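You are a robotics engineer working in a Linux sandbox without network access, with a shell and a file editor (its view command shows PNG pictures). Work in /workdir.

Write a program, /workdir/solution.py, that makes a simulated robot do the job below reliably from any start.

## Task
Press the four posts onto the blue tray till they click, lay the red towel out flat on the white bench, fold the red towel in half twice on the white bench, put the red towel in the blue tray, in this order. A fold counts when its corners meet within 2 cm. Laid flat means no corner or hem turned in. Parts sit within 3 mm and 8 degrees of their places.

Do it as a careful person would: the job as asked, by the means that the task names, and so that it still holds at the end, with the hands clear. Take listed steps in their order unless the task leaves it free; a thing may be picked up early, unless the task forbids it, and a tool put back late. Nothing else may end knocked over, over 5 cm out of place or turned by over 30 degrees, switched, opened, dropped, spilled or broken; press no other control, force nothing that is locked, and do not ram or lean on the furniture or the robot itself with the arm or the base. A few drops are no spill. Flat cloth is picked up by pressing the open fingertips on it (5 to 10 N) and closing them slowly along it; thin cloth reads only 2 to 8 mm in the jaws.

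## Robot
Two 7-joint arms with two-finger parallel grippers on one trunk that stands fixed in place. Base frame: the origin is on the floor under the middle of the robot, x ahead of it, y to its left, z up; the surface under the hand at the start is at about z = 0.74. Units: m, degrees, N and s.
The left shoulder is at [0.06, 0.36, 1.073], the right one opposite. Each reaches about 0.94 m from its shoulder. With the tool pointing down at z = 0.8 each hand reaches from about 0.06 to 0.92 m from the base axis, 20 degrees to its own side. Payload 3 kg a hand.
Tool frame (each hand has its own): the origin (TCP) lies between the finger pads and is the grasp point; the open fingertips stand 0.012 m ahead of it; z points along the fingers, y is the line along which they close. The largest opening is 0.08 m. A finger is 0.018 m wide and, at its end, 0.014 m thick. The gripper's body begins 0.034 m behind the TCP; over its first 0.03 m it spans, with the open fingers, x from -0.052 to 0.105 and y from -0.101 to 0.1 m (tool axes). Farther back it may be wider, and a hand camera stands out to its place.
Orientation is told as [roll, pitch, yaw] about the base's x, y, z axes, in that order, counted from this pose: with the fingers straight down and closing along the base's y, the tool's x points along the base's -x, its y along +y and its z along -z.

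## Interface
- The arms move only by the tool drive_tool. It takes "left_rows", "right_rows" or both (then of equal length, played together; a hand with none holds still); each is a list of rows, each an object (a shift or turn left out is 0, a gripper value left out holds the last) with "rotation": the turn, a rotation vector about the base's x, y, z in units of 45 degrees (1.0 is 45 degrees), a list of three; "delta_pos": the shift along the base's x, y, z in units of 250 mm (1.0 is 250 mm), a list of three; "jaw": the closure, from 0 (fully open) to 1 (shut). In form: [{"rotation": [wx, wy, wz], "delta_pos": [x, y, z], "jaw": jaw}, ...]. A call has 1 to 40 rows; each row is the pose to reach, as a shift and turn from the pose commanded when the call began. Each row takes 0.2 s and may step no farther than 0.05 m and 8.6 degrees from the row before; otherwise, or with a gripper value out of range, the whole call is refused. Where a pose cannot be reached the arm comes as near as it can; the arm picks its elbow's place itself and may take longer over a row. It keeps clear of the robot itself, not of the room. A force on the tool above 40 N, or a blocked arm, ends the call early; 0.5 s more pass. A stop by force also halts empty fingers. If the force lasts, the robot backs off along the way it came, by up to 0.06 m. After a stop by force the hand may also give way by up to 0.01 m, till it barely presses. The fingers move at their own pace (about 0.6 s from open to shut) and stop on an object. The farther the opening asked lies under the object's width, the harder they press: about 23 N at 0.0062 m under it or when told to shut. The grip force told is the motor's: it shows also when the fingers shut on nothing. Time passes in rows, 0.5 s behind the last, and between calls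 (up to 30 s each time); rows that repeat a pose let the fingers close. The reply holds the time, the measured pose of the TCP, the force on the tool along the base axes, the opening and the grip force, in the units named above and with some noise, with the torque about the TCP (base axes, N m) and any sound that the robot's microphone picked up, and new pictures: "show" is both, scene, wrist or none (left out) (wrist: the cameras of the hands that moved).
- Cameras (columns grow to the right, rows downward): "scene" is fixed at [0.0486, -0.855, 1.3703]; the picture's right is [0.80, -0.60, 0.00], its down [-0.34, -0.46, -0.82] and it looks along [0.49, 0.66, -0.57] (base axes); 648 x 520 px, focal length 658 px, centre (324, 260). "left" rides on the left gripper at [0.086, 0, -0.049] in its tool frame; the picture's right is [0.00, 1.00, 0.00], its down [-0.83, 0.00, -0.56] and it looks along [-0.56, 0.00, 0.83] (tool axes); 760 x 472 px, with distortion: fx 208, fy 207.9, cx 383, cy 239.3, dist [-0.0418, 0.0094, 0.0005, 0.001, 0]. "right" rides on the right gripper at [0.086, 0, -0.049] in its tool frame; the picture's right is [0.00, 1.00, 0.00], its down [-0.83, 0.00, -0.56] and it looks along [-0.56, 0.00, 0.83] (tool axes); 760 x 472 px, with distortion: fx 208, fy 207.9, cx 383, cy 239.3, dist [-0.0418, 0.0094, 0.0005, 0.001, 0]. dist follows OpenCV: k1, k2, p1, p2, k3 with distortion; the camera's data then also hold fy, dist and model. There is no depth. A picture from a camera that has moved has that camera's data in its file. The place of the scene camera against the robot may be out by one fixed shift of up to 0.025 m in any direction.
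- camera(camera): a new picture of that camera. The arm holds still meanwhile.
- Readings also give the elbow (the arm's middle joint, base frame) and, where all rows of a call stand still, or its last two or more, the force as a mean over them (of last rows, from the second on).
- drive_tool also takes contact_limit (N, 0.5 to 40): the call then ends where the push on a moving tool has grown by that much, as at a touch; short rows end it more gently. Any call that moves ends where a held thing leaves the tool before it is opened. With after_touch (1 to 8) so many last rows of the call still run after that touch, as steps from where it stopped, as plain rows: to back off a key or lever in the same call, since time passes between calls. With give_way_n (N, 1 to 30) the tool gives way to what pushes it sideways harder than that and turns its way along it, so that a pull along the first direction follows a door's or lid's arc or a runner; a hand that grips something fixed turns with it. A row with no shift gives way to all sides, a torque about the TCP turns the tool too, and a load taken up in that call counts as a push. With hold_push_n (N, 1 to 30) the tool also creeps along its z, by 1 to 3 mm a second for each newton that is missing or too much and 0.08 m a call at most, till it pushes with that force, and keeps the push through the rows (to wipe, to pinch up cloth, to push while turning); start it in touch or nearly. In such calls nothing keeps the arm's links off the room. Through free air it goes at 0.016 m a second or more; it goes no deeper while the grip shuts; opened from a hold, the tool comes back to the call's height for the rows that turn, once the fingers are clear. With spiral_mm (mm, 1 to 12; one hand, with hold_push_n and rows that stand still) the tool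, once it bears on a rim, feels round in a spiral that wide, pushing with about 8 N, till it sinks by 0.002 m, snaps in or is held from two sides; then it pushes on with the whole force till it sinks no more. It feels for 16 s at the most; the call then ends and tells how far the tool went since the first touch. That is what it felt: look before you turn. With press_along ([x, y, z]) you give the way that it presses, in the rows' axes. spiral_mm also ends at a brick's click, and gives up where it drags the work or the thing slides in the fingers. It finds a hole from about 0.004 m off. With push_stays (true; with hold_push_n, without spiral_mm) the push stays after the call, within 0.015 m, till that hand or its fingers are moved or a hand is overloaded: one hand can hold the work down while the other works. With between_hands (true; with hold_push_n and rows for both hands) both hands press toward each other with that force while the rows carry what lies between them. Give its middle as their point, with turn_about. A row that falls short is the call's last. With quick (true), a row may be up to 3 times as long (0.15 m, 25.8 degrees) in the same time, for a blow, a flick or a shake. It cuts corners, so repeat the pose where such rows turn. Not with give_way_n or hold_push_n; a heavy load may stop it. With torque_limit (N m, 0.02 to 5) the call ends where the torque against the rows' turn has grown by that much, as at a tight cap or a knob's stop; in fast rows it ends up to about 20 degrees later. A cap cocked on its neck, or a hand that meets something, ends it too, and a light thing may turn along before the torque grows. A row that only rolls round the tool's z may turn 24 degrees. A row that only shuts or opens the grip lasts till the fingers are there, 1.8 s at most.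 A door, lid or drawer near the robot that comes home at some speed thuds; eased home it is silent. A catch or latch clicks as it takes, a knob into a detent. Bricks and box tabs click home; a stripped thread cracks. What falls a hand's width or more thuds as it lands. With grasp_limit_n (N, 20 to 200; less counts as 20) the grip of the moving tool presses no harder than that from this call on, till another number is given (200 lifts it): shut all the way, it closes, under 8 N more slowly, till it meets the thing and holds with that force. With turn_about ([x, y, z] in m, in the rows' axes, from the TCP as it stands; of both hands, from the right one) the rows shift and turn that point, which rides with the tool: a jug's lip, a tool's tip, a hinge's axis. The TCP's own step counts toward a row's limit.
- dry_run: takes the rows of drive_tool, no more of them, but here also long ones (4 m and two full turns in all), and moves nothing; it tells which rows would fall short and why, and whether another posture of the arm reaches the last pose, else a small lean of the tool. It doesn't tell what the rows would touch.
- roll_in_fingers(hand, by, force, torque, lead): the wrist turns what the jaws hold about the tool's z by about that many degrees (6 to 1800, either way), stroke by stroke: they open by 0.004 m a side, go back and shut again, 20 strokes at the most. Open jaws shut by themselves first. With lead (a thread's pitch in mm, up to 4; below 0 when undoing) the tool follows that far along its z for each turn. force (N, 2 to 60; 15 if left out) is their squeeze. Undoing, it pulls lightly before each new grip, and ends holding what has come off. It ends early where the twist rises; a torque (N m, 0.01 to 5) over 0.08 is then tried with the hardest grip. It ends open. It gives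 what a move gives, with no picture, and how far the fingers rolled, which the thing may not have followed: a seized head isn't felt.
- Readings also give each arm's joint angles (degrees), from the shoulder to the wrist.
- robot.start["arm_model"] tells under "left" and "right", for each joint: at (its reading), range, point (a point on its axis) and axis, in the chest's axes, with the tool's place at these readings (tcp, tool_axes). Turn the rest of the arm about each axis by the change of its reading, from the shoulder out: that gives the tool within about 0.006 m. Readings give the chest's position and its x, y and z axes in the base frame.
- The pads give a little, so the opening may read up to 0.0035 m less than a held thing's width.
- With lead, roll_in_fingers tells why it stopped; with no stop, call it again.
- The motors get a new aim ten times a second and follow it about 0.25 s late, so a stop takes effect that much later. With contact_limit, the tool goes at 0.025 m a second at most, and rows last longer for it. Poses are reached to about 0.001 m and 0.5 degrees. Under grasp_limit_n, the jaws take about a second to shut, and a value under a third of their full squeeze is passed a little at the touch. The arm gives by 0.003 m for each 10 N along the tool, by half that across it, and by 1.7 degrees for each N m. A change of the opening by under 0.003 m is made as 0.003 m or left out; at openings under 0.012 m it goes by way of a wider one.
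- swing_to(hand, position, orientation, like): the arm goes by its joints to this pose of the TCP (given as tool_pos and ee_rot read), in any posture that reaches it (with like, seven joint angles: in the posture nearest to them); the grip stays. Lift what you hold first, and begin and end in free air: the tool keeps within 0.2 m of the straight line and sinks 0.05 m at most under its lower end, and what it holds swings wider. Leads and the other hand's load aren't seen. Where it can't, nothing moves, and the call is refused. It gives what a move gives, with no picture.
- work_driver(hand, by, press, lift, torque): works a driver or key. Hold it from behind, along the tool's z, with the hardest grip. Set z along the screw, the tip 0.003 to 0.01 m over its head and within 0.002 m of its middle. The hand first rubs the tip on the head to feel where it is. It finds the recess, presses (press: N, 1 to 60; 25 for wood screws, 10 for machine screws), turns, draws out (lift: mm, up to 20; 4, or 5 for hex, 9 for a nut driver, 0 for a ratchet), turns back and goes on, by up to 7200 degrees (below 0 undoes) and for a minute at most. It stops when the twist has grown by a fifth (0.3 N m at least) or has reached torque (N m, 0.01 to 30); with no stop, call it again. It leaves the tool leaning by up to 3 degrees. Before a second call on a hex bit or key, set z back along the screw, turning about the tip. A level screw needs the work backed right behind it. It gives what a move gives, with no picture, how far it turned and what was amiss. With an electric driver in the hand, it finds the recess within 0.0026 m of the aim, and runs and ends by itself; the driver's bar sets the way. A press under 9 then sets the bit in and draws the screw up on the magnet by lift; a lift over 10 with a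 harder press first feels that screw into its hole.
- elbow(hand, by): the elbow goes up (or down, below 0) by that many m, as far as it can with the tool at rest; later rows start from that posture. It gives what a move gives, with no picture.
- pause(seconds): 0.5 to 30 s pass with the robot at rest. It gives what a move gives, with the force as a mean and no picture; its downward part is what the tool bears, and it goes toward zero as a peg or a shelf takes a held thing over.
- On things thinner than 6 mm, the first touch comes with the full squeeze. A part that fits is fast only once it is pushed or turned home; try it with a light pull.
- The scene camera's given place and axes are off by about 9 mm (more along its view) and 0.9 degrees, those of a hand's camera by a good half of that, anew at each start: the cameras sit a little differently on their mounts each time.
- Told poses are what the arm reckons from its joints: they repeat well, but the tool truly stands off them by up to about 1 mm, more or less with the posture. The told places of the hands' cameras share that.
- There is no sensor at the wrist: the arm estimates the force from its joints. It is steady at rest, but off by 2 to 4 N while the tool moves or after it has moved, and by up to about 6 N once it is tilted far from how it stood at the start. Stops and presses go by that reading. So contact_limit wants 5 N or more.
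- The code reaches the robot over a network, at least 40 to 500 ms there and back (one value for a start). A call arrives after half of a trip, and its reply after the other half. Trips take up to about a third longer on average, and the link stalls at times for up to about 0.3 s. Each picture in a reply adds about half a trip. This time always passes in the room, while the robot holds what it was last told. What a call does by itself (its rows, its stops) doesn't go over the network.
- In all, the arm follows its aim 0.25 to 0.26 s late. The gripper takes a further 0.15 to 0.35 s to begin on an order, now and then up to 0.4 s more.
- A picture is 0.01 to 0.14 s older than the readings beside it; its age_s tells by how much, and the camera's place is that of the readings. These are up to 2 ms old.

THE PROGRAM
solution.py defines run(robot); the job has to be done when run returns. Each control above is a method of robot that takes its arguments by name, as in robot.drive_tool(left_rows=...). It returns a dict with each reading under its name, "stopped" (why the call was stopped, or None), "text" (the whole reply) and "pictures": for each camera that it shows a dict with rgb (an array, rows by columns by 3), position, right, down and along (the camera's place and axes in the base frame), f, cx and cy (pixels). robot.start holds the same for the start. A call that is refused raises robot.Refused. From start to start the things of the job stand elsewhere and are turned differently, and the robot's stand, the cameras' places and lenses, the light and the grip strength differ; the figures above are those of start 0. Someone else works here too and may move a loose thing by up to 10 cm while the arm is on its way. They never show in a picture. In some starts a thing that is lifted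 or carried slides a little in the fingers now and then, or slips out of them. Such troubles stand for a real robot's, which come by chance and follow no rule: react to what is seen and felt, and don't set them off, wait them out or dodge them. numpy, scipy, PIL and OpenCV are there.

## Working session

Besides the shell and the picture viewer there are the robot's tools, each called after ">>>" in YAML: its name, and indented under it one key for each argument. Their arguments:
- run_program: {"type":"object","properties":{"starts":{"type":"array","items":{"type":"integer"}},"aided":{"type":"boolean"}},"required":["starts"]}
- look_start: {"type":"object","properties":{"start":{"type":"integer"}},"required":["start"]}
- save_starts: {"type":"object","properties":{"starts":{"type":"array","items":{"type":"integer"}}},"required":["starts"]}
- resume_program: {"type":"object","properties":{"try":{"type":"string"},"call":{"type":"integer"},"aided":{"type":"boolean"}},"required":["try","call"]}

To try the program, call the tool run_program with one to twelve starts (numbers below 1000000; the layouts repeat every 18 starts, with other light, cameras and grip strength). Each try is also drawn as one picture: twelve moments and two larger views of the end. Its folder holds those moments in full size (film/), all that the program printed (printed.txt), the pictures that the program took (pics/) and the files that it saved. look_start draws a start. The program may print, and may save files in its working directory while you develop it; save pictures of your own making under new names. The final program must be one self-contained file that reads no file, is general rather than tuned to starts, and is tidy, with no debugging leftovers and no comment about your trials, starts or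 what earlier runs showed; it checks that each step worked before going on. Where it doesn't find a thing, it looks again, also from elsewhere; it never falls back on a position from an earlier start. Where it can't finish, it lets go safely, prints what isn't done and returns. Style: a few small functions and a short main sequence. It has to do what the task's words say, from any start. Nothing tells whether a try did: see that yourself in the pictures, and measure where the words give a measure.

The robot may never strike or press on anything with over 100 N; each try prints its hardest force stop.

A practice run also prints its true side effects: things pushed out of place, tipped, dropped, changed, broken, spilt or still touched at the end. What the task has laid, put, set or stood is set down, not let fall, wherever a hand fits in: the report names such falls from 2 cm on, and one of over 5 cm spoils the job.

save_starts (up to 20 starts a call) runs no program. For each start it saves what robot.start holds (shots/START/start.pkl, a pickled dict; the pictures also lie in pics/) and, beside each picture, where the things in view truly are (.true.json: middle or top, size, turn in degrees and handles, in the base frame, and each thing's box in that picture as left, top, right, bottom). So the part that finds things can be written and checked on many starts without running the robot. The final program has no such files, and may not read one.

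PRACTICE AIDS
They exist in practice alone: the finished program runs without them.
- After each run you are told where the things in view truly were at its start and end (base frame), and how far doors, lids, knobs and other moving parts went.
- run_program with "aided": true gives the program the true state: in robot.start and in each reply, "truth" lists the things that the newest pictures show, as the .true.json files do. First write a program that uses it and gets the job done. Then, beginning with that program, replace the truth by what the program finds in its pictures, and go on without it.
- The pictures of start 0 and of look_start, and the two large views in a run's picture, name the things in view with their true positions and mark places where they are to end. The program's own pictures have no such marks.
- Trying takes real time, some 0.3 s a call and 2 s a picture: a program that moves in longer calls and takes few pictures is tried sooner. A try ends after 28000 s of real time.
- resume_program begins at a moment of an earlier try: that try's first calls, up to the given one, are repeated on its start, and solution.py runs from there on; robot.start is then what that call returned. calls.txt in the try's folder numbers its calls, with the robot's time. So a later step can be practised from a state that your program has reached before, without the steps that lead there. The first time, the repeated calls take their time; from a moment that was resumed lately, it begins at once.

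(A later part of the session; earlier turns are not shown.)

```bash
cd /workdir && ls && ls dev && wc -l src/*.py && python3 dev/sm.py 065
```

```text
build.sh
dev
pics
runs
shots
solution.py
src
start0
v
all.sh
base0.py
fe.py
feas.py
fitik.py
geo.py
grid.py
kin.py
lg.sh
line50.py
line60.py
m1.py
m_posts.py
mont.py
off.py
old50.py
old60.py
pads.py
pe.py
pv.py
pw.py
queue
seq.py
show.py
sm.py
src_061
st.py
sub.py
t1.py
t2.py
t3.py
t4.py
t5.py
tA.py
tB.py
tC.py
tD.py
tE.py
tF.py
tG.py
tH.py
tI.py
tJ.py
tK.py
tL.py
tM.py
tN.py
tO.py
tP.py
tQ.py
tR.py
tcal.py
tdiag.py
tleaf.py
tout.py
tplan.py
tshape.py
tshow.py
tvis.py
vis.py
w50.py
w60.py
wrist.py
x1.py
x10.py
x2.py
x3.py
x4.py
x5.py
x6.py
x7.py
x8.py
x9.py
x_base.py
x_fold.py
xb.sh
y50.py
y60.py
z50.py
z60.py
  371 src/10_core.py
    7 src/15_dev.py
  233 src/20_vision.py
  224 src/30_posts.py
   95 src/40_outline.py
  244 src/50_cloth.py
  189 src/60_towel.py
  145 src/70_fold.py
   81 src/80_tray.py
   51 src/90_main.py
 1640 total
065_start135 posts@466 .22 .26 .45 .57 .97 F1 .98 F0 
   flat@1415 [340, 505, 346, 515] z[1, 3, 6, 1] F1@1645 True 03:88/88 12:7/11 
   fold2@2080 True [24, 4, 81, 22, 92, 78] max3d 93 sl sl 
   done@2612 691.0 [27, 8, 85, 18, 86, 85] max3d 88
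065_start19 posts@364 .24 .35 .3 miss .37 miss .57 .98 F0 
   flat@1456 [349, 500, 355, 514] z[1, 4, 1, 1] F1@1652 True 03:16/22 12:10/10 
   fold2@2177 True [6, 4, 4, 10, 10, 1] max3d 19 sl sl 
   done@2647 690.4 [3, 6, 4, 8, 5, 3] max3d 16
065_start23 posts@326 .2 miss .41 miss .58 .86 .95 F2 .96 F0 
   flat@1417 [315, 496, 337, 502] z[1, 6, 1, 13] F1@1641 True 03:13/16 12:17/17 
   fold2@2011 True [24, 281, 13, 264, 18, 282] max3d 282 sl sl sl sl sl
065_start26 posts@303 .2 miss miss .37 .54 miss .97 F0 
   flat@1265 [353, 494, 346, 506] z[1, 8, 2, 1] F1@1493 True 03:13/16 12:16/17 
   fold2@1710 True [73, 82, 16, 18, 78, 84] max3d 84 sl sl 
   done@2216 554.8 [17, 33, 103, 22, 91, 101] max3d 103
065_start30 posts@274 .2 miss .31 miss .57 miss .21 .23 .32 .67 miss .96 sl .95 .95 F3 .95 F2 .97 F2 .98 F2 .98 F0 
   flat@2796 [327, 499, 332, 503] z[1, 21, 4, 13] F1@2972 True 03:27/27 12:25/25
065_start35 posts@273 .24 .48 miss .35 .37 .3 miss .3 .67 .91 F3 .92 F3 .44 .59 miss
065_start36 posts@299 .22 .34 .32 .24 .24 .24 miss .27 .35 .19 .32 .33 .65 miss .94 F3 .94 F0 
   flat@2783 [342, 482, 340, 496] z[15, 1, 1, 1] F1@2978 True 03:3/3 12:14/17
065_start43 posts@242 .25 .39 .6 .45 .58 .47 .33 .48 .58 .59 .52 .4 .59 miss
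065_start46 posts@313 .2 .4 .58 .96 F2 .97 F1 .98 F1 .98 F0 
   flat@1247 [353, 513, 337, 512] z[3, 1, 7, 16] F1@1465 True 03:3/3 12:11/11 
   fold2@1672 True [21, 17, 23, 10, 12, 21] max3d 27 sl sl 
   done@2110 633.1 [22, 18, 20, 6, 15, 17] max3d 28
065_start47 posts@326 .22 .22 .29 .36 .65 miss .26 .3 miss .59 .97 F0 
   flat@2173 [330, 504, 352, 511] z[10, 16, 6, 1] F1@2634 True 03:9/10 12:16/16 
   fold2@2930 True [12, 33, 7, 21, 16, 37] max3d 38 sl
065_start49 posts@350 .21 .39 .49 .27 miss miss miss miss .26 .32 .29 .77 .52 .26 .4 miss .67
065_start50 posts@317 .23 .38 .57 .59 miss .46 .54 .43 .54 .51 .54 .96 F2
```

```bash
cd /workdir && cat src/10_core.py src/15_dev.py
```

```text
"""Fit four posts to a tray, spread a towel, fold it twice and lay it in the tray.

A pose is (x, y, z, yaw, tilt): the TCP's place, the turn about the vertical and the lean about
the line along which the fingers close. Units are m, degrees, N and s.
"""
import itertools
from collections import namedtuple

import cv2
import numpy as np
from scipy.ndimage import minimum_filter1d
from scipy.optimize import least_squares
from scipy.spatial import cKDTree
from scipy.spatial.transform import Rotation
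import pickle, time, traceback  # DEV

BENCH = 0.74
BENCH_DEPTH, BENCH_LEFT = 0.67, 1.01  # its depth, and how far it runs on to the left of the tray
TRAY_HALF = np.array([0.125, 0.165])
TRAY_FLOOR, TRAY_RIM, PIN_TOP = BENCH + 0.005, BENCH + 0.016, BENCH + 0.03
PINS = np.array([(1, 1), (1, -1), (-1, -1), (-1, 1)]) * [0.1147, 0.1547]
POST_LENGTH, POST_RADIUS = 0.055, 0.0102
LEAFLET_HALF, LEAFLET_HEIGHT, LEAFLET_SLOPE = 0.21, 0.27, 57
TOWEL = np.array([0.35, 0.5])
T0, LIMIT = time.time(), [3000]  # DEV
def log(*a): print('%4.0f' % (time.time() - T0), *[np.round(x, 4).tolist() if isinstance(x, (np.ndarray, float, np.floating)) else x for x in a], file=open('log.txt', 'a'))  # DEV
def keep(name, thing, n=[0]): n[0] += 1; pickle.dump(thing, open(f'p{n[0]:03d}_{name}.pkl', 'wb')); log('kept', n[0], name)  # DEV


class Unfinished(Exception):
    """A step of the job could not be done."""


# ---------------------------------------------------------------- geometry

def heading(yaw):
    return np.array([np.cos(np.radians(yaw)), np.sin(np.radians(yaw))])


def bearing(vector):
    return np.degrees(np.arctan2(vector[1], vector[0]))


def unit(vector):
    return vector / max(np.linalg.norm(vector), 1e-9)


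def wrap(angle):
    return (angle + 180) % 360 - 180


def spin(yaw):
    """The 2 x 2 matrix of a turn in the bench's plane."""
    return np.column_stack([heading(yaw), heading(yaw + 90)])


def tool_axes(pose, roll=0):
    pose = np.asarray(pose, float)
    angles = np.stack([np.zeros(pose.shape[:-1]) + roll, pose[..., 4], pose[..., 3]], -1)
    return Rotation.from_euler('xyz', angles, degrees=True).as_matrix() * [-1, 1, -1]


def raised(pose, height):
    return np.asarray(pose, float) + [0, 0, height, 0, 0]


def densify(ways, step, turn):
    """Cut ways (count, waypoints, 5) into equally many short steps; the first pose is left out."""
    poses = []
    for a, b in zip(ways.swapaxes(0, 1), ways.swapaxes(0, 1)[1:]):
        need = max(np.linalg.norm((b - a)[:, :3], axis=1).max() / step,
                   np.linalg.norm((b - a)[:, 3:], axis=1).max() / turn, 1)
        count = int(np.ceil(need))
        poses += [a + (b - a) * k / count for k in range(1, count + 1)]
    return np.stack(poses, 1)


# ---------------------------------------------------------------- the arms

# Spheres (x, y, z, radius in the tool's frame) that cover the hand, its camera and the wrist.
HAND = np.array([(0, y, z, r) for y in (-.078, -.04, 0, .04, .078) for z, r in ((-.056, .023), (-.082, .031))]
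                + [(-.04, 0, -.067, .017), (-.04, 0, -.088, .017), (.095, 0, -.069, .019), (.06, 0, -.085, .012),
                   (0, .05, -.13, .045), (0, -.05, -.13, .045), (0, 0, -.15, .055), (0, 0, -.2, .06), (0, 0, -.25, .06)])
CAMERA = np.array([0.086, 0, -0.049])
MAX_OPENING = 0.08
# Postures from which the search for joint angles sets out.
POSTURES = np.array([(-swivel, 25, swivel, 110, twist, 50, roll) for swivel, twist in ((0, 0), (30, -60), (-30, 60), (0, 80), (0, -80))
                     for roll in (-150, -45, 60)], float)


def gap_between(ours, theirs, radii):
    """The least gap between the spheres of two arms. The links count slimmer here, for the robot guards them itself."""
    radii = np.minimum(radii, .07)
    return (np.linalg.norm(ours[:, :, None] - theirs[:, None], axis=3) - radii[:, None] - radii).min((1, 2)) - .012


class Arm:
    """One arm: its latest readings, its kinematics and the correction of its camera's mount."""

    def __init__(self, cell, name):
        model, chest = cell.robot.start['arm_model'][name], np.array(cell.robot.start['chest position'])
        self.cell, self.name, self.side = cell, name, 1 if name == 'left' else -1
        self.zero = np.array(model['at'])
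        self.low, self.high = np.array(model['range']).T + [[7], [-7]]
        self.low[3], self.high[3], self.low[5] = 38, self.high[3] + 3, -8
        self.points, self.axes = np.array(model['point']) + chest, np.array(model['axis'])
        self.tcp, self.frame = np.array(model['tcp']) + chest, np.array(model['tool_axes']).T
        self.shoulder = self.points[0, :2]
        self.mount = np.zeros(6)
        self.yaw, self.aim = 0.0, None

    def read(self, what):
        return np.array(self.cell.readings[f'{self.name}_{what}'], float)

    @property
    def pose(self):
        _, tilt, yaw = self.read('ee_rot')
        return np.array([*self.read('tool_pos'), self.yaw + wrap(yaw - self.yaw), tilt])

    @property
    def origin(self):
        """The place and the tool axes that rows count from: those last commanded if known, else those measured."""
        if self.aim is not None and np.linalg.norm((self.aim - self.pose)[:3]) < .005:
            return self.aim[:3], tool_axes(self.aim)
        return self.pose[:3], tool_axes(self.pose, self.read('ee_rot')[0])

    @property
    def other(self):
        return self.cell.right if self is self.cell.left else self.cell.left

    def forward(self, joints):
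        """TCPs, tool axes, joint points and joint axes for many sets of joint angles."""
        turn, shift = np.tile(np.eye(3), (len(joints), 1, 1)), np.zeros((len(joints), 3))
        points, axes = [], []
        for point, axis, change in zip(self.points, self.axes, (joints - self.zero).T):
            points.append(turn @ point + shift)
            axes.append(turn @ axis)
            turn = turn @ Rotation.from_rotvec(np.outer(change, axis), degrees=True).as_matrix()
            shift = points[-1] - turn @ point
        return turn @ self.tcp + shift, turn @ self.frame, np.stack(points, 1), np.stack(axes, 1)

    def inverse(self, poses, joints, rounds=4):
        """Joint angles that reach the poses by the least change from those given; and which poses are reached."""
        wanted = tool_axes(poses)
        for left in range(rounds, -1, -1):
            tcp, frame, points, axes = self.forward(joints)
            twist = Rotation.from_matrix(wanted @ frame.swapaxes(1, 2)).as_rotvec()
            error = np.hstack([poses[:, :3] - tcp, .25 * twist])
            if not left:
                return joints, np.linalg.norm(error, axis=1) < .002
            jacobian = np.concatenate([np.cross(axes, tcp[:, None] - points), .25 * axes], 2)
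            change = jacobian @ np.linalg.solve(jacobian.swapaxes(1, 2) @ jacobian + 2e-4 * np.eye(6), error[..., None])
            change = np.degrees(change[..., 0])
            joints = np.clip(joints + change / np.maximum(1, np.abs(change).max(1)[:, None] / 25), self.low, self.high)

    def spheres(self, joints, opening):
        """Centres and radii of spheres round the fingers, the hand and the forearm."""
        fingers = [(0, side * (opening / 2 + out), z, r) for side in (-1, 1)
                   for out, z, r in ((.007, .001, .009), (.012, -.02, .012))]
        hand = np.vstack([fingers, HAND])
        tcp, frame, points, axes = self.forward(joints)
        wrist, elbow, across = points[:, 5], points[:, 3], .07 * axes[:, 5]
        links = [wrist, wrist + across, wrist - across, .7 * wrist + .3 * elbow, .35 * wrist + .65 * elbow, elbow]
        centres = np.hstack([tcp[:, None] + hand[:, :3] @ frame.swapaxes(1, 2), np.stack(links, 1)])
        return centres, np.r_[hand[:, 3], .085, .075, .075, .1, .09, .11]

    def discomfort(self, joints, opening, margin=.001, alone=False):
        """How near postures come to things and to the joints' limits: infinite where the arm would touch."""
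        centres, radii = self.spheres(joints, opening)
        gaps = self.cell.clearance(centres) - radii
        if not alone:
            others = self.other.spheres(self.other.read('joint angles')[None], MAX_OPENING)[0]
            gaps = np.where(gap_between(centres, others, radii)[:, None] > 0, gaps, 0)
        slack = np.minimum(joints - self.low, self.high - joints).min(1)
        strain = np.maximum(0, 1 - slack / 25) + np.maximum(0, np.abs(joints[:, 2]) / 40 - .5)
        strain += np.maximum(0, 1 - gaps[:, 4:14].min(1) / .03) + 2 * np.maximum(0, 1 - gaps[:, 18:].min(1) / .05)
        return np.where(gaps.min(1) > margin, strain, np.inf)

    def rate(self, ways, joints, opening=MAX_OPENING, alone=False):
        """The worst discomfort along each way, begun in its own posture; infinite where the arm can't follow."""
        costs, joints = np.zeros(len(ways)), joints.copy()
        for poses in densify(ways, .04, 12).swapaxes(0, 1):
            alive = np.isfinite(costs)
            if alive.any():
                joints[alive], reached = self.inverse(poses[alive], joints[alive])
                here = np.where(reached, self.discomfort(joints[alive], opening, alone=alone), np.inf)
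                costs[alive] = np.maximum(costs[alive], here)
        return costs

    def rate_swings(self, postures):
        """The cost of going by the joints from the present posture to each of others."""
        start, costs = self.read('joint angles'), np.zeros(len(postures))
        ends = self.forward(np.vstack([start, postures]))[0]
        for part in np.arange(.1, .95, .1):
            joints = start + part * (postures - start)
            tcp = self.forward(joints)[0]
            astray = np.linalg.norm(tcp - (1 - part) * ends[0] - part * ends[1:], axis=1) > .18
            astray |= tcp[:, 2] < np.minimum(ends[0, 2], ends[1:, 2]) - .04
            costs[astray | np.isinf(self.discomfort(joints, MAX_OPENING, margin=.02, alone=True))] = np.inf
        return costs + np.abs(postures - start).max(1) / 200

    def plan(self, ways, extra=0, swing=True, worst=4, count=4, **options):
        """Postures in which to begin some of the ways, as (cost, posture, way), the best first."""
        ways = np.array([[way[0], *way] for way in ways], float)
        extra = np.repeat(np.zeros(len(ways)) + extra, len(POSTURES))
        ways, seeds = np.repeat(ways, len(POSTURES), 0), np.tile(POSTURES, (len(ways), 1))
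        seeds[:, 0] -= self.side * bearing((ways[:, 0, :2] - self.shoulder).T)
        postures, reached = self.inverse(ways[:, 0], seeds, rounds=20)
        costs = np.where(reached, extra, np.inf)
        if reached.any():
            costs[reached] += self.rate(ways[reached], postures[reached], **options)
        good = costs - extra < worst
        costs[~good] = np.inf
        if good.any() and swing:
            costs[good] += self.rate_swings(postures[good])
        log('plan', self.name, len(ways), reached.sum(), good.sum(), np.isfinite(costs).sum(), costs.min(), 'q', postures[costs.argmin()].round())  # DEV
        return [(costs[k], postures[k], ways[k, 1:]) for k in np.argsort(costs)[:count] if np.isfinite(costs[k])]

    def swing(self, ways, **options):
        """Swing to the first pose of the handiest of several ways, and return that way; or None."""
        way = self.take_up(self.plan(ways, **options))
        if way is None and self.pose[2] < 1.04 and self.plan(ways, swing=False, **options):
            self.park()
            way = self.take_up(self.plan(ways, **options))
        return way

    def take_up(self, plans):
        for _, posture, way in plans:
            try:
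                reply = self.cell.call('swing_to', hand=self.name, position=way[0, :3].tolist(), like=posture.tolist(),
                                       orientation=[0.0, float(way[0, 4]), float(wrap(way[0, 3]))])
            except self.cell.robot.Refused as e:  # DEV
                log('REFUSED', e); continue  # DEV
            except self.cell.robot.Refused:
                continue
            self.yaw, self.aim = way[0, 3], None if reply['stopped'] else way[0]
            return None if reply['stopped'] else way
        return None

    def reach(self, plan):
        """Swing into a planned posture, at once or by way of a high place. Tells whether it got there."""
        for via in (None, self.home, np.array([*(self.home + plan[2][0])[:2] / 2, *self.home[2:]])):
            if via is not None:
                self.swing([[via]])
            if np.isfinite(self.rate_swings(plan[1][None])[0]) and self.take_up([plan]) is not None:
                return True
        return False

    @property
    def home(self):
        return np.array([.42, self.cell.tray[1] + (.72 if self.side > 0 else -.05), 1.05, 0, 15])

    def park(self):
        """Take the hand up and to its own side of the work."""
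        if np.linalg.norm((self.pose - self.home)[:3]) < .01 or self.take_up(self.plan([[self.home]])) is not None:
            return
        self.move([[*self.pose[:2], max(1, self.pose[2]), self.pose[3], 15]])
        if self.take_up(self.plan([[self.home]]) + self.plan([[self.home]], swing=False)) is None:
            raise Unfinished(f'the {self.name} hand could not be moved aside')

    def move(self, way, **options):
        return self.cell.drive({self: way}, **options)

    def set_jaws(self, openings, **options):
        rows = [{'jaw': float(1 - opening / MAX_OPENING)} for opening in openings]
        return self.cell.call('drive_tool', **{f'{self.name}_rows': rows}, **options)

    def look(self):
        picture = self.cell.call('camera', camera=self.name)['pictures'][self.name]
        keep(self.name, (picture, self.cell.readings.get('truth'), self.mount, self.pose))  # DEV
        return View(picture, self.mount)

    def look_at(self, spot, distance, yaws=(0,), tilts=(15, 0, -15, -30)):
        """A picture of a spot on the bench, from as steep above as the arm can manage; or None."""
        ways, extra = [], []
        for yaw, tilt in itertools.product(yaws, tilts):
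            axes = tool_axes([0, 0, 0, yaw, tilt])
            eye = np.array([*spot, BENCH]) - distance * axes @ [-.36, 0, .93]
            ways.append([(*(eye - axes @ CAMERA), yaw, tilt)])
            extra.append((tilts[0] - tilt) / 15)
        return None if self.swing(ways, extra=extra) is None else self.look()


class Cell:
    """The robot and what is known of the things round it."""

    def __init__(self, robot):
        self.robot, self.readings = robot, dict(robot.start)
        self.left, self.right = Arm(self, 'left'), Arm(self, 'right')
        self.tray = self.leaflet = self.heap = self.front = self.end = None
        self.loose, self.fitted = [], []

    def call(self, control, **arguments):
        if time.time() - T0 > LIMIT[0]: raise TimeoutError('real time is up')  # DEV
        reply = getattr(self.robot, control)(**arguments)
        self.readings.update(reply)
        if reply.get('stopped') or 'hold_push_n' in arguments:
            self.left.aim = self.right.aim = None
        if control != 'camera':  # DEV
            for arm in (self.left, self.right):  # DEV
                if f'{arm.name}_rows' in arguments or arguments.get('hand') == arm.name: log('  t', reply['time_s'], arm.name, arm.pose, 'F', arm.read('ft_force'), 'w', arm.read('grip_width'), arm.read('grip_force'), 'q', arm.read('joint angles').round())  # DEV
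            extra = [l for l in reply['text'].split('\n') if not l.startswith(('left', 'right', 'chest', 'time_s'))]  # DEV
            if extra: log('     ', extra)  # DEV
        return reply

    def drive(self, ways, speed=.22, opening=None, ease=0, **options):
        """Move one arm or both through their waypoints, eased over so many rows; stops early where a call is stopped."""
        arms = list(ways)
        paths = densify(np.array([[arm.pose, *ways[arm]] for arm in arms], float), speed * .2, 8)
        while True:
            turned = np.abs(paths[:, :40 - ease, 3] - [[arm.pose[3]] for arm in arms]).max(0)
            count = max(1, np.cumprod(turned < 160).sum())
            rows = {}
            for arm, path in zip(arms, paths[:, :count]):
                place, axes = arm.origin
                padded = np.vstack([*[arm.pose] * ease, path, *[path[-1]] * ease])
                path = np.mean([padded[lag:lag + count + ease] for lag in range(ease + 1)], 0)
                turns = Rotation.from_matrix(tool_axes(path) @ axes.T).as_rotvec(degrees=True) / 45
                shifts = (path[:, :3] - place) / .25
                jaw = {} if opening is None else {'jaw': float(1 - opening / MAX_OPENING)}
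                rows[f'{arm.name}_rows'] = [{'delta_pos': s.tolist(), 'rotation': t.tolist(), **jaw}
                                            for s, t in zip(shifts, turns)]
                arm.yaw, arm.aim = (arm.pose[3] + path[-1, 3]) / 2, None if arm.aim is None else path[-1]
            reply = self.call('drive_tool', **rows, **options)
            for arm in arms:
                arm.yaw = arm.pose[3]
            paths = paths[:, count:]
            if reply['stopped'] or not paths.shape[1]:
                return reply
            if any(np.linalg.norm(path[0, :3] - arm.pose[:3]) > .049 for arm, path in zip(arms, paths)):
                return {**reply, 'stopped': 'the arm fell short'}

    def pins(self):
        return self.tray[:2] + PINS @ spin(self.tray[2]).T

    def beside_tray(self, spots):
        """How far spots lie outside the tray's outline (below 0 inside)."""
        return (np.abs((spots - self.tray[:2]) @ spin(self.tray[2])) - TRAY_HALF).max(-1)

    def before_leaflet(self, spots, z):
        if self.leaflet is None:
            return np.ones(spots.shape[:-1])
        behind, aside = np.moveaxis((spots - self.leaflet[:2]) @ spin(self.leaflet[2]), -1, 0)
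        up, out = heading(LEAFLET_SLOPE)
        beyond = np.maximum(np.abs(aside) - LEAFLET_HALF, z - BENCH - LEAFLET_HEIGHT)
        return np.maximum(up * (z - BENCH) - out * behind, beyond) - .004

    def from_heap(self, spots):
        return self.heap.query(spots)[0] if self.heap else np.ones(spots.shape[:-1])

    def clearance(self, points):
        """Distance of points from the bench, the walls and the rigid things on the bench."""
        spots, z = points[..., :2], points[..., 2]
        gaps = [z - BENCH, self.before_leaflet(spots, z), np.hypot(self.from_heap(spots), np.maximum(z - BENCH - .02, 0))]
        for arm in (self.left, self.right):
            gaps.append(np.hypot(np.linalg.norm(spots - arm.shoulder, axis=-1), np.maximum(z - 1.1, 0)) - .115)
        if self.front is not None:
            gaps += [self.front + BENCH_DEPTH - spots[..., 0], self.end - spots[..., 1]]
        if self.tray is not None:
            outside = self.beside_tray(spots)
            gaps += [np.hypot(np.maximum(np.abs(outside + .002) - .002, 0), np.maximum(z - TRAY_RIM, 0)),
                     np.maximum(outside, z - TRAY_FLOOR)]
            for index, pin in enumerate(self.pins()):
                top, radius = (TRAY_RIM + .047, .011) if index in self.fitted else (PIN_TOP - .008, .009)
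                gaps.append(np.hypot(np.linalg.norm(spots - pin, axis=-1), np.maximum(z - top, 0)) - radius)
        for post in self.loose:
            along, across = np.moveaxis((spots - post[:2]) @ spin(post[2]), -1, 0)
            gaps.append(np.sqrt(np.maximum(np.abs(along) - .02, 0) ** 2 + across ** 2 + (z - BENCH - .01) ** 2) - .011)
        return np.minimum.reduce(gaps)


def towel_truth(cell, tag=''):  # DEV
    for t in cell.readings.get('truth') or []:  # DEV
        if t['name'] == 'red towel':  # DEV
            c = np.array(t['own_corners']); d = lambda i, j: round(float(np.linalg.norm((c[i] - c[j])[:2])) * 1000)  # DEV
            log('TOWEL', tag, c, t.get('lies_open'), t.get('top_z'), {f'{i}{j}': d(i, j) for i, j in itertools.combinations(range(4), 2) if d(i, j) < 100 and abs(c[i,2]-c[j,2]) < .1}); cell.mid = np.array(t['centre'][:2]); return c  # DEV
def scene(cell, tag=''):  # DEV
    p = cell.call('camera', camera='scene')['pictures']['scene']; keep('scene', (p, cell.readings.get('truth'), np.zeros(6), np.zeros(5))); return towel_truth(cell, tag)  # DEV
```

```bash
cd /workdir && cat src/50_cloth.py src/60_towel.py
```

```text
# ---------------------------------------------------------------- handling cloth

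PINCH_Z, HOVER = BENCH + 0.016, 0.11
# A pinch has the TCP at these places (outward, leftward) from a corner's tip as the jaws are open and shut. Its styles
# are the hand's turn from the outward direction, its added tilt and their cost.
# Fingers that start on the cloth take its top layer only; one that starts beside it scoops up all layers.
Pinch = namedtuple('Pinch', 'open shut opening styles')
ANY_PINCH = Pinch((-.02, 0), (-.02, 0), .04, [(flip + skew, 0, abs(skew) / 25) for flip in (0, 180) for skew in (0, -30, 30, -60, 60)])
# An end is held a flap's length from its hem and a little inside its sides; the flap is rolled up in the jaws.
FLAP, INSET = 0.05, 0.012


def scoops(pair):
    """The places (corner, pinch) for the two corners of an end: one finger holds the cloth, the other sweeps the hem in."""
    outward, opening, places = bearing(pair[1].tip - pair[0].tip) - 90, FLAP + .006, []
    for corner, side in zip(pair, (1, -1)):
        ends = [spin(45 * side) @ [part * opening - FLAP, side * (INSET + 1.4 * max(corner.blunt - .008, 0))] for part in (.5, 0)]
        styles = [(135 * side + flip, tilt, abs(tilt) / 40 + flip / 400) for flip in (0, 180) for tilt in (0, -12, 12, -24)]
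        places.append((corner._replace(outward=outward - 45 * side), Pinch(*ends, opening, styles)))
    return places


def leaning(arm, spot, height, yaw):
    """A pose whose fingers lean outward where the arm is stretched, and inward where it is cramped."""
    reach = spot - arm.shoulder
    far, most = np.hypot(np.linalg.norm(reach), height - .1), 22 + 80 * height
    lean = 250 * (far - np.clip(far, .36, .68)) * unit(reach) @ heading(yaw)
    return np.array([*spot, PINCH_Z + height, yaw, -np.clip(lean, -most, most)])


def above(pose):
    """A pose to hover over a grip, drawn back along the fingers."""
    return raised(pose, HOVER) + [*(HOVER * np.tan(np.radians(pose[4])) * heading(pose[3])), 0, 0, 0]


# A station (x, y, height, facing) places the middle between the hands and turns the held edge to face a way.
# Steps (back, height) count from where that edge is to end.

def trailing(depth, inset=.014):
    """Steps that let a hanging towel down, its free hem first, and draw it out flat."""
    return [(depth + .075, depth - inset + .03), (depth + .035, depth - inset - .015), (inset + .01, .03), (inset, .025), (inset, .003)]


def course(start, end, steps):
    """The stations from a grip on the bench up, round and through the steps; the seventh is the first step."""
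    lay = np.array([(*(end[:2] - back * heading(end[3])), height, end[3]) for back, height in steps])
    lifted = start + [.7, .7, 1, 0] * (lay[0] - start)
    return np.array([start + [0, 0, .04, 0], *np.linspace(lifted, lay[0], 6), *lay[1:]])


def carried(arm, grip, start, stations):
    """The poses of a hand that has a grip at one station and keeps it through others."""
    added = [0, 0, 0, 0, grip[4] - leaning(arm, grip[:2], 0, grip[3])[4]]
    return [leaning(arm, [x, y] + spin(facing - start[3]) @ (grip[:2] - start[:2]), height, grip[3] + facing - start[3]) + added
            for x, y, height, facing in stations]


def pressing(arm, force):
    """The options for a push on the bench, counted from what the arm reads as it comes down through the air."""
    return {'hold_push_n': float(force + np.clip(arm.read('ft_force')[2], -2, 5))}


def touch(cell, poses, roll=np.zeros(2)):
    """Press the shut fingertips on the cloth, rolling the hands by a small, level rotation vector."""
    cell.drive({arm: [raised(pose, .035)] * 3 + [raised(pose, .007)] for arm, pose in poses.items()}, speed=.12, opening=0)
    for arm in poses:
        cell.call('drive_tool', **{f'{arm.name}_rows': [{'rotation': [*(roll / 45).tolist(), 0.0]}] * 7}, **pressing(arm, 4))


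def stroke(cell, poses, way):
    """Smooth cloth in a direction: one fingertip of each hand pins it, the other is raised a little and wipes."""
    touch(cell, poses, 2 * heading(way - 90))
    rows = [{'jaw': float(1 - part), 'delta_pos': [*(part * MAX_OPENING / 2 * heading(way) / .25).tolist(), 0.0]}
            for part in [*np.linspace(.15, 1, 8), 1]]
    cell.call('drive_tool', **{f'{arm.name}_rows': rows for arm in poses})


def lift_off(cell, arms):
    cell.drive({arm: [raised(arm.pose, .035), above(arm.pose)] for arm in arms}, speed=.12)


def plan_together(choices):
    """From each arm's (ways, extra costs), the cheapest plans on which the arms keep apart; or None.
    An arm that is given no ways counts as parked."""
    plans = {}
    for arm, (ways, extra) in choices.items():
        found = arm.plan(ways, extra, swing=False, opening=.04, alone=True, count=200)
        plans[arm] = list({(way.tobytes(), *np.round(posture[:5] / 30)): (cost, posture, way)
                           for cost, posture, way in found[::-1]}.values())
        if not found:
            return None
    if len(plans) == 1:
        plans[arm.other] = arm.other.plan([[arm.other.home] * len(ways[0])], swing=False, alone=True, count=1)
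    paths = densify(np.array([[way[0], *way] for found in plans.values() for _, _, way in found]), .05, 15)
    bodies = []
    for (arm, found), own in zip(plans.items(), np.split(paths, [len(plans[next(iter(plans))])])):
        joints = [np.array([posture for _, posture, _ in found])]
        for poses in own.swapaxes(0, 1):
            joints.append(arm.inverse(poses, joints[-1])[0])
        centres, radii = arm.spheres(np.hstack(joints).reshape(-1, 7), .04)
        bodies.append(zip(found, centres.reshape(len(found), len(joints), -1, 3)))
    near = []  # DEV
    for (one, ours), (other, theirs) in sorted(itertools.product(*bodies), key=lambda both: both[0][0][0] + both[1][0][0]):
        if gap_between(ours, theirs, radii).min() > 0:
            return dict(zip(choices, (one, other)))
        g = gap_between(ours, theirs, radii); near.append((round(g.min(), 3), int(g.argmin()), len(g), round(one[0], 1), round(other[0], 1), one[2][1, 3:].round().tolist(), other[2][1, 3:].round().tolist()))  # DEV
    log('TOO NEAR', near[0], max(near))  # DEV
    return None


class Hold:
    """One hand or two at the towel's rim, each with its pinch, and the course along which they are to carry it."""

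    def __init__(self, cell, places, facing):
        self.cell = cell
        self.corners, self.pinches = ({arm: place[part] for arm, place in places.items()} for part in (0, 1))
        self.spots = {arm: corner.tip + spin(corner.outward) @ pinch.shut for arm, (corner, pinch) in places.items()}
        self.start = np.array([*np.mean(list(self.spots.values()), 0), 0, facing])
        self.stations = self.plans = self.grips = self.middle = None

    def plan(self, stations):
        """Find postures in which the hands can go through the stations. Tells whether there are any."""
        self.stations, choices = stations, {}
        for arm, pinch in self.pinches.items():
            ways = []
            for turn, tilt, _ in pinch.styles:
                grip = leaning(arm, self.spots[arm], 0, self.corners[arm].outward + turn) + [0, 0, 0, 0, tilt]
                opened = np.array([*(self.corners[arm].tip + spin(self.corners[arm].outward) @ pinch.open), *grip[2:]])
                poses = carried(arm, grip, self.start, self.stations)
                ways.append([above(grip), opened, grip, *poses, above(poses[-1])])
            choices[arm] = ways, [cost for _, _, cost in pinch.styles]
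        self.plans = plan_together(choices)
        log('HOLD', [a.name for a in self.spots], self.start, stations[-1], self.plans and np.array([p[0] for p in self.plans.values()]))  # DEV
        return self.plans is not None

    @property
    def cost(self):
        return sum(plan[0] for plan in self.plans.values())

    def hover(self):
        """Swing the hands over their places. Tells whether they got there."""
        for arm, plan in sorted(self.plans.items(), key=lambda item: -item[0].side):
            if arm.other not in self.plans:
                arm.other.park()
            if not arm.reach(plan):
                return False
        return True

    def aim(self, arm, skew=0):
        """The pose at a hand's place as a close look shows it; None if the towel has been moved."""
        corner, pinch, planned = self.corners[arm], self.pinches[arm], self.plans[arm][2][1]
        seen = Outline(self.cell, arm.look(), corner.tip)
        sharp = seen.corner_near(corner.tip, corner.outward, .03) if corner.blunt < .012 else None
        log('AIM', arm.name, skew, sharp and sharp.tip - corner.tip, np.linalg.norm(seen.rim - corner.tip, axis=1).min())  # DEV
        if not sharp and np.linalg.norm(seen.rim - corner.tip, axis=1).min() > .025 + corner.blunt:
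            return None
        self.corners[arm] = corner = corner._replace(tip=(sharp or corner).tip)
        spot = corner.tip + spin(corner.outward + skew) @ pinch.open
        return np.array([*spot, planned[2], planned[3] + skew, planned[4]])

    def work_jaws(self, arms, parts, **options):
        """Take the jaws through parts of their openings, each hand moving as its pinch asks."""
        rows = {}
        for arm in arms:
            pinch, turn = self.pinches[arm], arm.pose[3] - self.plans[arm][2][1, 3]
            way = spin(self.corners[arm].outward + turn) @ np.subtract(pinch.open, pinch.shut)
            rows[f'{arm.name}_rows'] = [{'jaw': float(max(1 - part * pinch.opening / MAX_OPENING, 0)),
                                         'delta_pos': [*((part - parts[0]) * way / .25).tolist(), 0.0]} for part in parts]
        return self.cell.call('drive_tool', **rows, **options)

    def shut(self, arm):
        """Press the fingertips down and close them slowly, going on where a snag stops them."""
        parts = [1] * 5 + [*np.linspace(1, .3, 7), 0, 0]
        for push in (pressing(arm, 7), pressing(arm, 4), pressing(arm, 3)):
            if not self.work_jaws([arm], parts, **push)['stopped']:
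                break
            parts = [*np.linspace(arm.read('grip_width') / self.pinches[arm].opening, .3, 6), 0, 0]

    def holds(self, arm):
        return .0007 < arm.read('grip_width') < .02

    def take(self):
        """Press the open fingertips down and close them along the bench; a hand that misses tries again, turned a little."""
        waiting = list(self.plans)
        for skew in (0, 20, -20, 10) if self.hover() else ():
            grips = {arm: self.aim(arm, skew) for arm in waiting}
            if any(grip is None for grip in grips.values()):
                break
            self.work_jaws(grips, [1])
            self.cell.drive({arm: [raised(grip, .03), raised(grip, .006)] for arm, grip in grips.items()}, speed=.1)
            for arm in grips:
                self.shut(arm)
            self.cell.drive({arm: [raised(arm.pose, .012)] for arm in grips}, speed=.06)
            log('PINCH', [a.name for a in grips], np.array([a.read('grip_width') for a in grips]))  # DEV
            waiting = [arm for arm in self.plans if not self.holds(arm)]
            if not waiting:
                self.settle_grips()
                return True
            self.let_go(waiting, press=False)
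        self.let_go([arm for arm in self.plans if arm not in waiting], press=False)
        return False

    def settle_grips(self, slack=.002):
        """Centre the grips on the first station, as far apart as the hands now stand."""
        span = np.linalg.norm(np.ptp([arm.pose[:2] for arm in self.plans], axis=0))
        self.grips = {arm: np.array([*(self.start[:2] + unit(self.spots[arm] - self.start[:2]) * (span - slack) / 2), *way[1, 2:]])
                      for arm, (_, _, way) in self.plans.items()}

    def follow(self, stations, speed=.16):
        """Move without setting the towel swinging, and go on to the end if it slips. Tells whether it is still held."""
        ways = {arm: carried(arm, grip, self.start, stations) for arm, grip in self.grips.items()}
        if self.cell.drive(ways, speed=speed, ease=5)['stopped']:
            self.cell.drive({arm: poses[-1:] for arm, poses in ways.items()}, speed=speed)
        return all(map(self.holds, ways))

    def stretch(self):
        """Draw the hanging towel taut between the hands."""
        left, right = self.cell.left, self.cell.right
        apart = right.pose[:2] + .58 * unit(left.pose[:2] - right.pose[:2])
        left.move([[*apart, *left.pose[2:]]], speed=.025, contact_limit=7)
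        self.settle_grips(.008)
        log('SPAN', np.linalg.norm(left.pose[:2] - right.pose[:2]))  # DEV

    def let_go(self, arms, press=True):
        """Open the jaws, if need be pressing lightly to smooth the pleat, and lift the hands off."""
        if arms:
            self.work_jaws(arms, *([[0] * 4 + [*np.linspace(.3, 1.1, 6)]] if press else [[.6]]), **({'hold_push_n': 4} if press else {}))
            lift_off(self.cell, arms)

    def unroll(self):
        """Let go of a scooped end, stroke its flap out forward from behind, and draw the hem taut between two fingertips."""
        cell, way = self.cell, self.stations[-1, 3]
        ahead, roots = np.r_[heading(way), 0, 0, 0], {arm: raised(arm.pose, PINCH_Z - arm.pose[2]) for arm in self.grips}
        outward = {arm: np.r_[unit((roots[arm] - roots[arm.other])[:2]), 0, 0, 0] for arm in roots}
        cell.drive({arm: [arm.pose] * 4 + [raised(arm.pose, .04)] for arm in roots}, speed=.1, opening=.02)
        scene(cell, 'released')  # DEV
        stroke(cell, {arm: root - .038 * ahead for arm, root in roots.items()}, way)
        cell.drive({arm: [raised(arm.pose, .035)] for arm in roots}, speed=.12)
        scene(cell, 'wiped')  # DEV
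        touch(cell, {arm: root + .018 * ahead - .014 * outward[arm] for arm, root in roots.items()})
        cell.drive({arm: [arm.pose + .016 * outward[arm]] * 2 for arm in roots}, speed=.025)
        lift_off(cell, roots)


# ---------------------------------------------------------------- the towel

HALF, QUARTER = np.array([TOWEL[1] / 2, TOWEL[0]]), np.array([TOWEL[0] / 2, TOWEL[1] / 2])
SQUARE = np.array(list(itertools.product(np.linspace(-.5, .5, 7), repeat=2)))
# The square's points that the hands may take next: of the open towel, and of one that is drawn out from a corner.
FLANKS, SPINE = [(0, 42), (42, 0), (6, 48), (48, 6)], [(3, 45), (45, 3)]


def look_at_towel(cell, spot, distance=.4):
    """The towel's whole outline: seen from over a spot, else from over the part in sight or from elsewhere."""
    others = [(cell.front + .27, cell.tray[1] + y) for y in (.45, .1, .7)]
    for _ in range(6):
        arm = cell.right if spot[1] < cell.tray[1] + .15 else cell.left
        arm.other.park()
        view = arm.look_at(spot, distance, tilts=(25, 15, 0, -15))
        towel = Outline(cell, view) if view else None
        if towel and towel.area > .01 and not towel.cut.any() and np.linalg.norm(towel.middle - spot) < .15:
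            towel_truth(cell, 'seen')  # DEV
            return towel
        if towel and towel.area > .003:
            spot, distance = towel.middle, min(distance + .05, .5)
        elif others:
            spot = others.pop(0)
    raise Unfinished('the towel was not found')


def strain(arm, spots, height=0):
    reach = np.hypot(np.linalg.norm(spots - arm.shoulder, axis=-1), max(height - .1, 0))
    return np.maximum((reach - .7) / .08, (.44 - reach) / .07).clip(0) ** 2


def handiest_end(hold, facing, size, steps):
    """The cost of the best place to lay the towel with a size (depth, width), facing a way, and the station there."""
    cell, turn = hold.cell, facing - hold.start[3]
    middles = level_grid(cell.front + np.arange(.1, .45, .015), cell.tray[1] + np.arange(.2, .8, .015))[..., :2].reshape(-1, 2)
    rim = middles[:, None] + (SQUARE * size) @ spin(facing).T
    room = np.min([cell.beside_tray(rim) - .1, cell.before_leaflet(rim, BENCH) - .055,
                   3 * (rim[..., 0] - cell.front - .03), .5 * (cell.end - .2 - rim[..., 1])], axis=(0, 2))
    costs = (np.minimum(room, 0) / .025) ** 2 + (turn / 120) ** 2
    costs += np.min([strain(cell.left, rim[:, a]) + strain(cell.right, rim[:, b]) for a, b in (FLANKS if size is TOWEL else SPINE)], 0)
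    ends = middles + size[0] / 2 * heading(facing)
    for arm, spot in hold.spots.items():
        hands = ends + spin(turn) @ (spot - hold.start[:2])
        costs += np.max([strain(arm, hands - back * heading(facing), height) for back, height in steps], 0) + strain(arm, spot)
    return costs.min() + np.linalg.norm(ends[costs.argmin()] - hold.start[:2]), np.array([*ends[costs.argmin()], 0, facing])


def best_hold(options, steps, tries=5):
    """Of options (cost, end, hold), the cheapest hold that the arms can carry through; or None."""
    for _, end, hold in sorted(options, key=lambda option: option[0])[:tries]:
        if hold.plan(course(hold.start, end, steps)):
            hold.middle = end[:2] - (steps[1][0] - .035) / 2 * heading(end[3])
            return hold
    return None


def two_handed(cell, towel, places, steps, flip):
    """Options for taking two places (corner, pinch), one in each hand, and laying the towel down, flipped or as it lies."""
    options = []
    for right, left in (places, places[::-1]):
        across = 90 + wrap(bearing(left[0].tip - right[0].tip) - 90)
        side = 90 if ((left[0].tip - towel.middle) @ heading(across + 90) > 0) != flip else -90
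        if abs(across - 90) < 125:
            hold = Hold(cell, {cell.right: right, cell.left: left}, across + side)
            for final in (45, 60, 70, 80, 90, 100, 110):
                cost, end = handiest_end(hold, final + side, TOWEL, steps)
                options.append((cost + ((final - 90) / 20) ** 2 + ((across - 90) / 120) ** 2, end, hold))
    return options


def hold_by_pair(cell, towel, tried):
    """A hold on two corners that seem to end a long hem or, failing that, on two that lie opposite; or None.
    A layer that lies over the hem falls open only if the towel is flipped."""
    ranked, steps = [], trailing(TOWEL[0])
    for pair in itertools.combinations(towel.corners, 2):
        poorer, better = sorted(pair, key=lambda corner: corner.merit)
        line = better.tip - poorer.tip
        span, merit = np.linalg.norm(line), poorer.merit + better.merit
        repeats = sum(all(np.linalg.norm(spots - corner.tip, axis=1).min() < .05 for corner in pair) for spots in tried)
        if 25 < abs(wrap(better.outward - bearing(line))) < 65 and .45 < span < .54 and better.merit > .5:
            covered = towel.runs_along(poorer.tip, better.tip) < .5
            ranked.append((2 + merit - 15 * abs(span - TOWEL[1]) - 1.2 * covered - 1.5 * repeats, pair, covered or repeats > 1))
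        elif span > .5:
            ranked.append((.5 * merit + 5 * (span - .6) - .3 * repeats, pair, False))
    log('PAIRS', [(round(m, 2), np.round([c.tip for c in p], 2).tolist(), f) for m, p, f in ranked])  # DEV
    return first(best_hold(two_handed(cell, towel, [(corner, ANY_PINCH) for corner in pair], steps, flip), steps)
                 for score, pair, flip in sorted(ranked, key=lambda item: -item[0])[:4] if score > -.4)


def hold_by_one(cell, towel, tried):
    """A hold on the likeliest of the towel's own corners, or on any spot of its rim; or None."""
    spots = towel.rim[::len(towel.rim) // 8]
    corners = towel.corners + [Corner(spot, bearing(spot - towel.middle), 0, -1) for spot in spots]
    steps, size = trailing(.58, .02), np.array([.58, .2])

    def promise(corner):
        repeats = sum(np.linalg.norm(spots - corner.tip, axis=1).min() < .04 for spots in tried)
        return corner.merit + np.linalg.norm(corner.tip - towel.middle) - .5 * repeats

    for corner in sorted(corners, key=promise, reverse=True):
        holds = [Hold(cell, {arm: (corner, ANY_PINCH)}, corner.outward) for arm in (cell.left, cell.right)]
        hold = best_hold([(*handiest_end(hold, corner.outward + wrap(facing - corner.outward), size, steps), hold)
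                          for hold in holds for facing in (-105, -90, -75, 75, 90, 105)], steps)
        if hold:
            return hold
    return None


def lay_out(cell, towel, tried):
    """Hang the towel up and lay it down more open. Hung by one corner it shows the opposite one; hung by these, the others."""
    hold = hold_by_pair(cell, towel, tried) or hold_by_one(cell, towel, tried)
    if hold is None:
        raise Unfinished('the towel lies out of reach')
    if not hold.take():
        tried.append(np.array([*hold.spots.values()]))
        return towel.middle
    if hold.follow(hold.stations[:7], .22) and len(hold.grips) == 2:
        hold.stretch()
    if hold.follow(hold.stations[6:]):
        tried.append(np.array([arm.pose[:2] for arm in hold.grips]))
    hold.let_go(hold.grips)
    return hold.middle


def turn_over(cell, towel, corners):
    """Lay the open towel down on its other face, which brings what was tucked under to the top. Tells where it lies then."""
    steps, options = trailing(TOWEL[0], FLAP), []
    for pair in (corners[1:3], [corners[3], corners[0]]):
        options += [(cost + 40 * (pair[0].blunt + pair[1].blunt), end, hold)
                    for cost, end, hold in two_handed(cell, towel, scoops(pair), steps, True)]
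    hold = best_hold(options, steps, 14)
    if hold is None or not hold.take():
        return None
    hold.follow(hold.stations[:7], .22)
    scene(cell, 'hung')  # DEV
    hold.follow(hold.stations[6:])
    hold.unroll()
    return hold.middle


def wipe(cell, corner):
    """Stroke a corner outward, from behind whatever of it may lie turned in."""
    start = (-max(.036 + 1.6 * corner.blunt, .06), 0)
    pinch = Pinch(start, start, MAX_OPENING, [(turn, tilt, abs(tilt) / 25) for turn in (-90, 90) for tilt in (0, -15, 15)])
    holds = [Hold(cell, {arm: (corner, pinch)}, corner.outward) for arm in (cell.left, cell.right)]
    end = holds[0].start + [*(MAX_OPENING / 2 * heading(corner.outward)), .003, 0]
    hold = min((hold for hold in holds if hold.plan([end])), key=lambda hold: hold.cost, default=None)
    if hold and hold.hover():
        arm, = hold.plans
        pose = hold.aim(arm)
        if pose is not None:
            stroke(cell, {arm: pose}, corner.outward)
            lift_off(cell, [arm])
            arm.look()  # DEV


def faults(towel, corners, slack):
    """The corners that are turned in, or that end a side which is too short."""
    tips = np.array([corner.tip for corner in corners])
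    short = np.tile(TOWEL, 2) - np.linalg.norm(np.roll(tips, -1, 0) - tips, axis=1) > 1.5 * slack
    return [corner for k, corner in enumerate(corners) if corner.blunt > slack or short[k] or short[k - 1]]


def spread_towel(cell, spot):
    """Lay the towel out flat, with no corner or hem turned in."""
    tried, mends = [], 0
    for _ in range(24):
        towel = look_at_towel(cell, spot)
        corners = towel.as_rectangle(TOWEL, .055)
        if corners is None:
            spot = lay_out(cell, towel, tried)
            continue
        if towel.rim[:, 0].min() < cell.front + .008:
            goal = box_round(towel.rim)[0] + [cell.front + .03 - min(corner.tip[0] for corner in corners), 0]
            spot = shift_towel(cell, towel, box_round(towel.rim)[3], goal, 0)[0].middle
            continue
        faulty, spot = faults(towel, corners, .009 + .001 * max(mends - 3, 0)), towel.middle
        log('FAULTS', mends, len(faulty))  # DEV
        if not faulty:
            return towel
        mends += 1
        if mends % 2:
            for corner in faulty:
                wipe(cell, corner)
        else:
            spot = first([turn_over(cell, towel, corners), spot])
    raise Unfinished('the towel could not be laid flat')
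```

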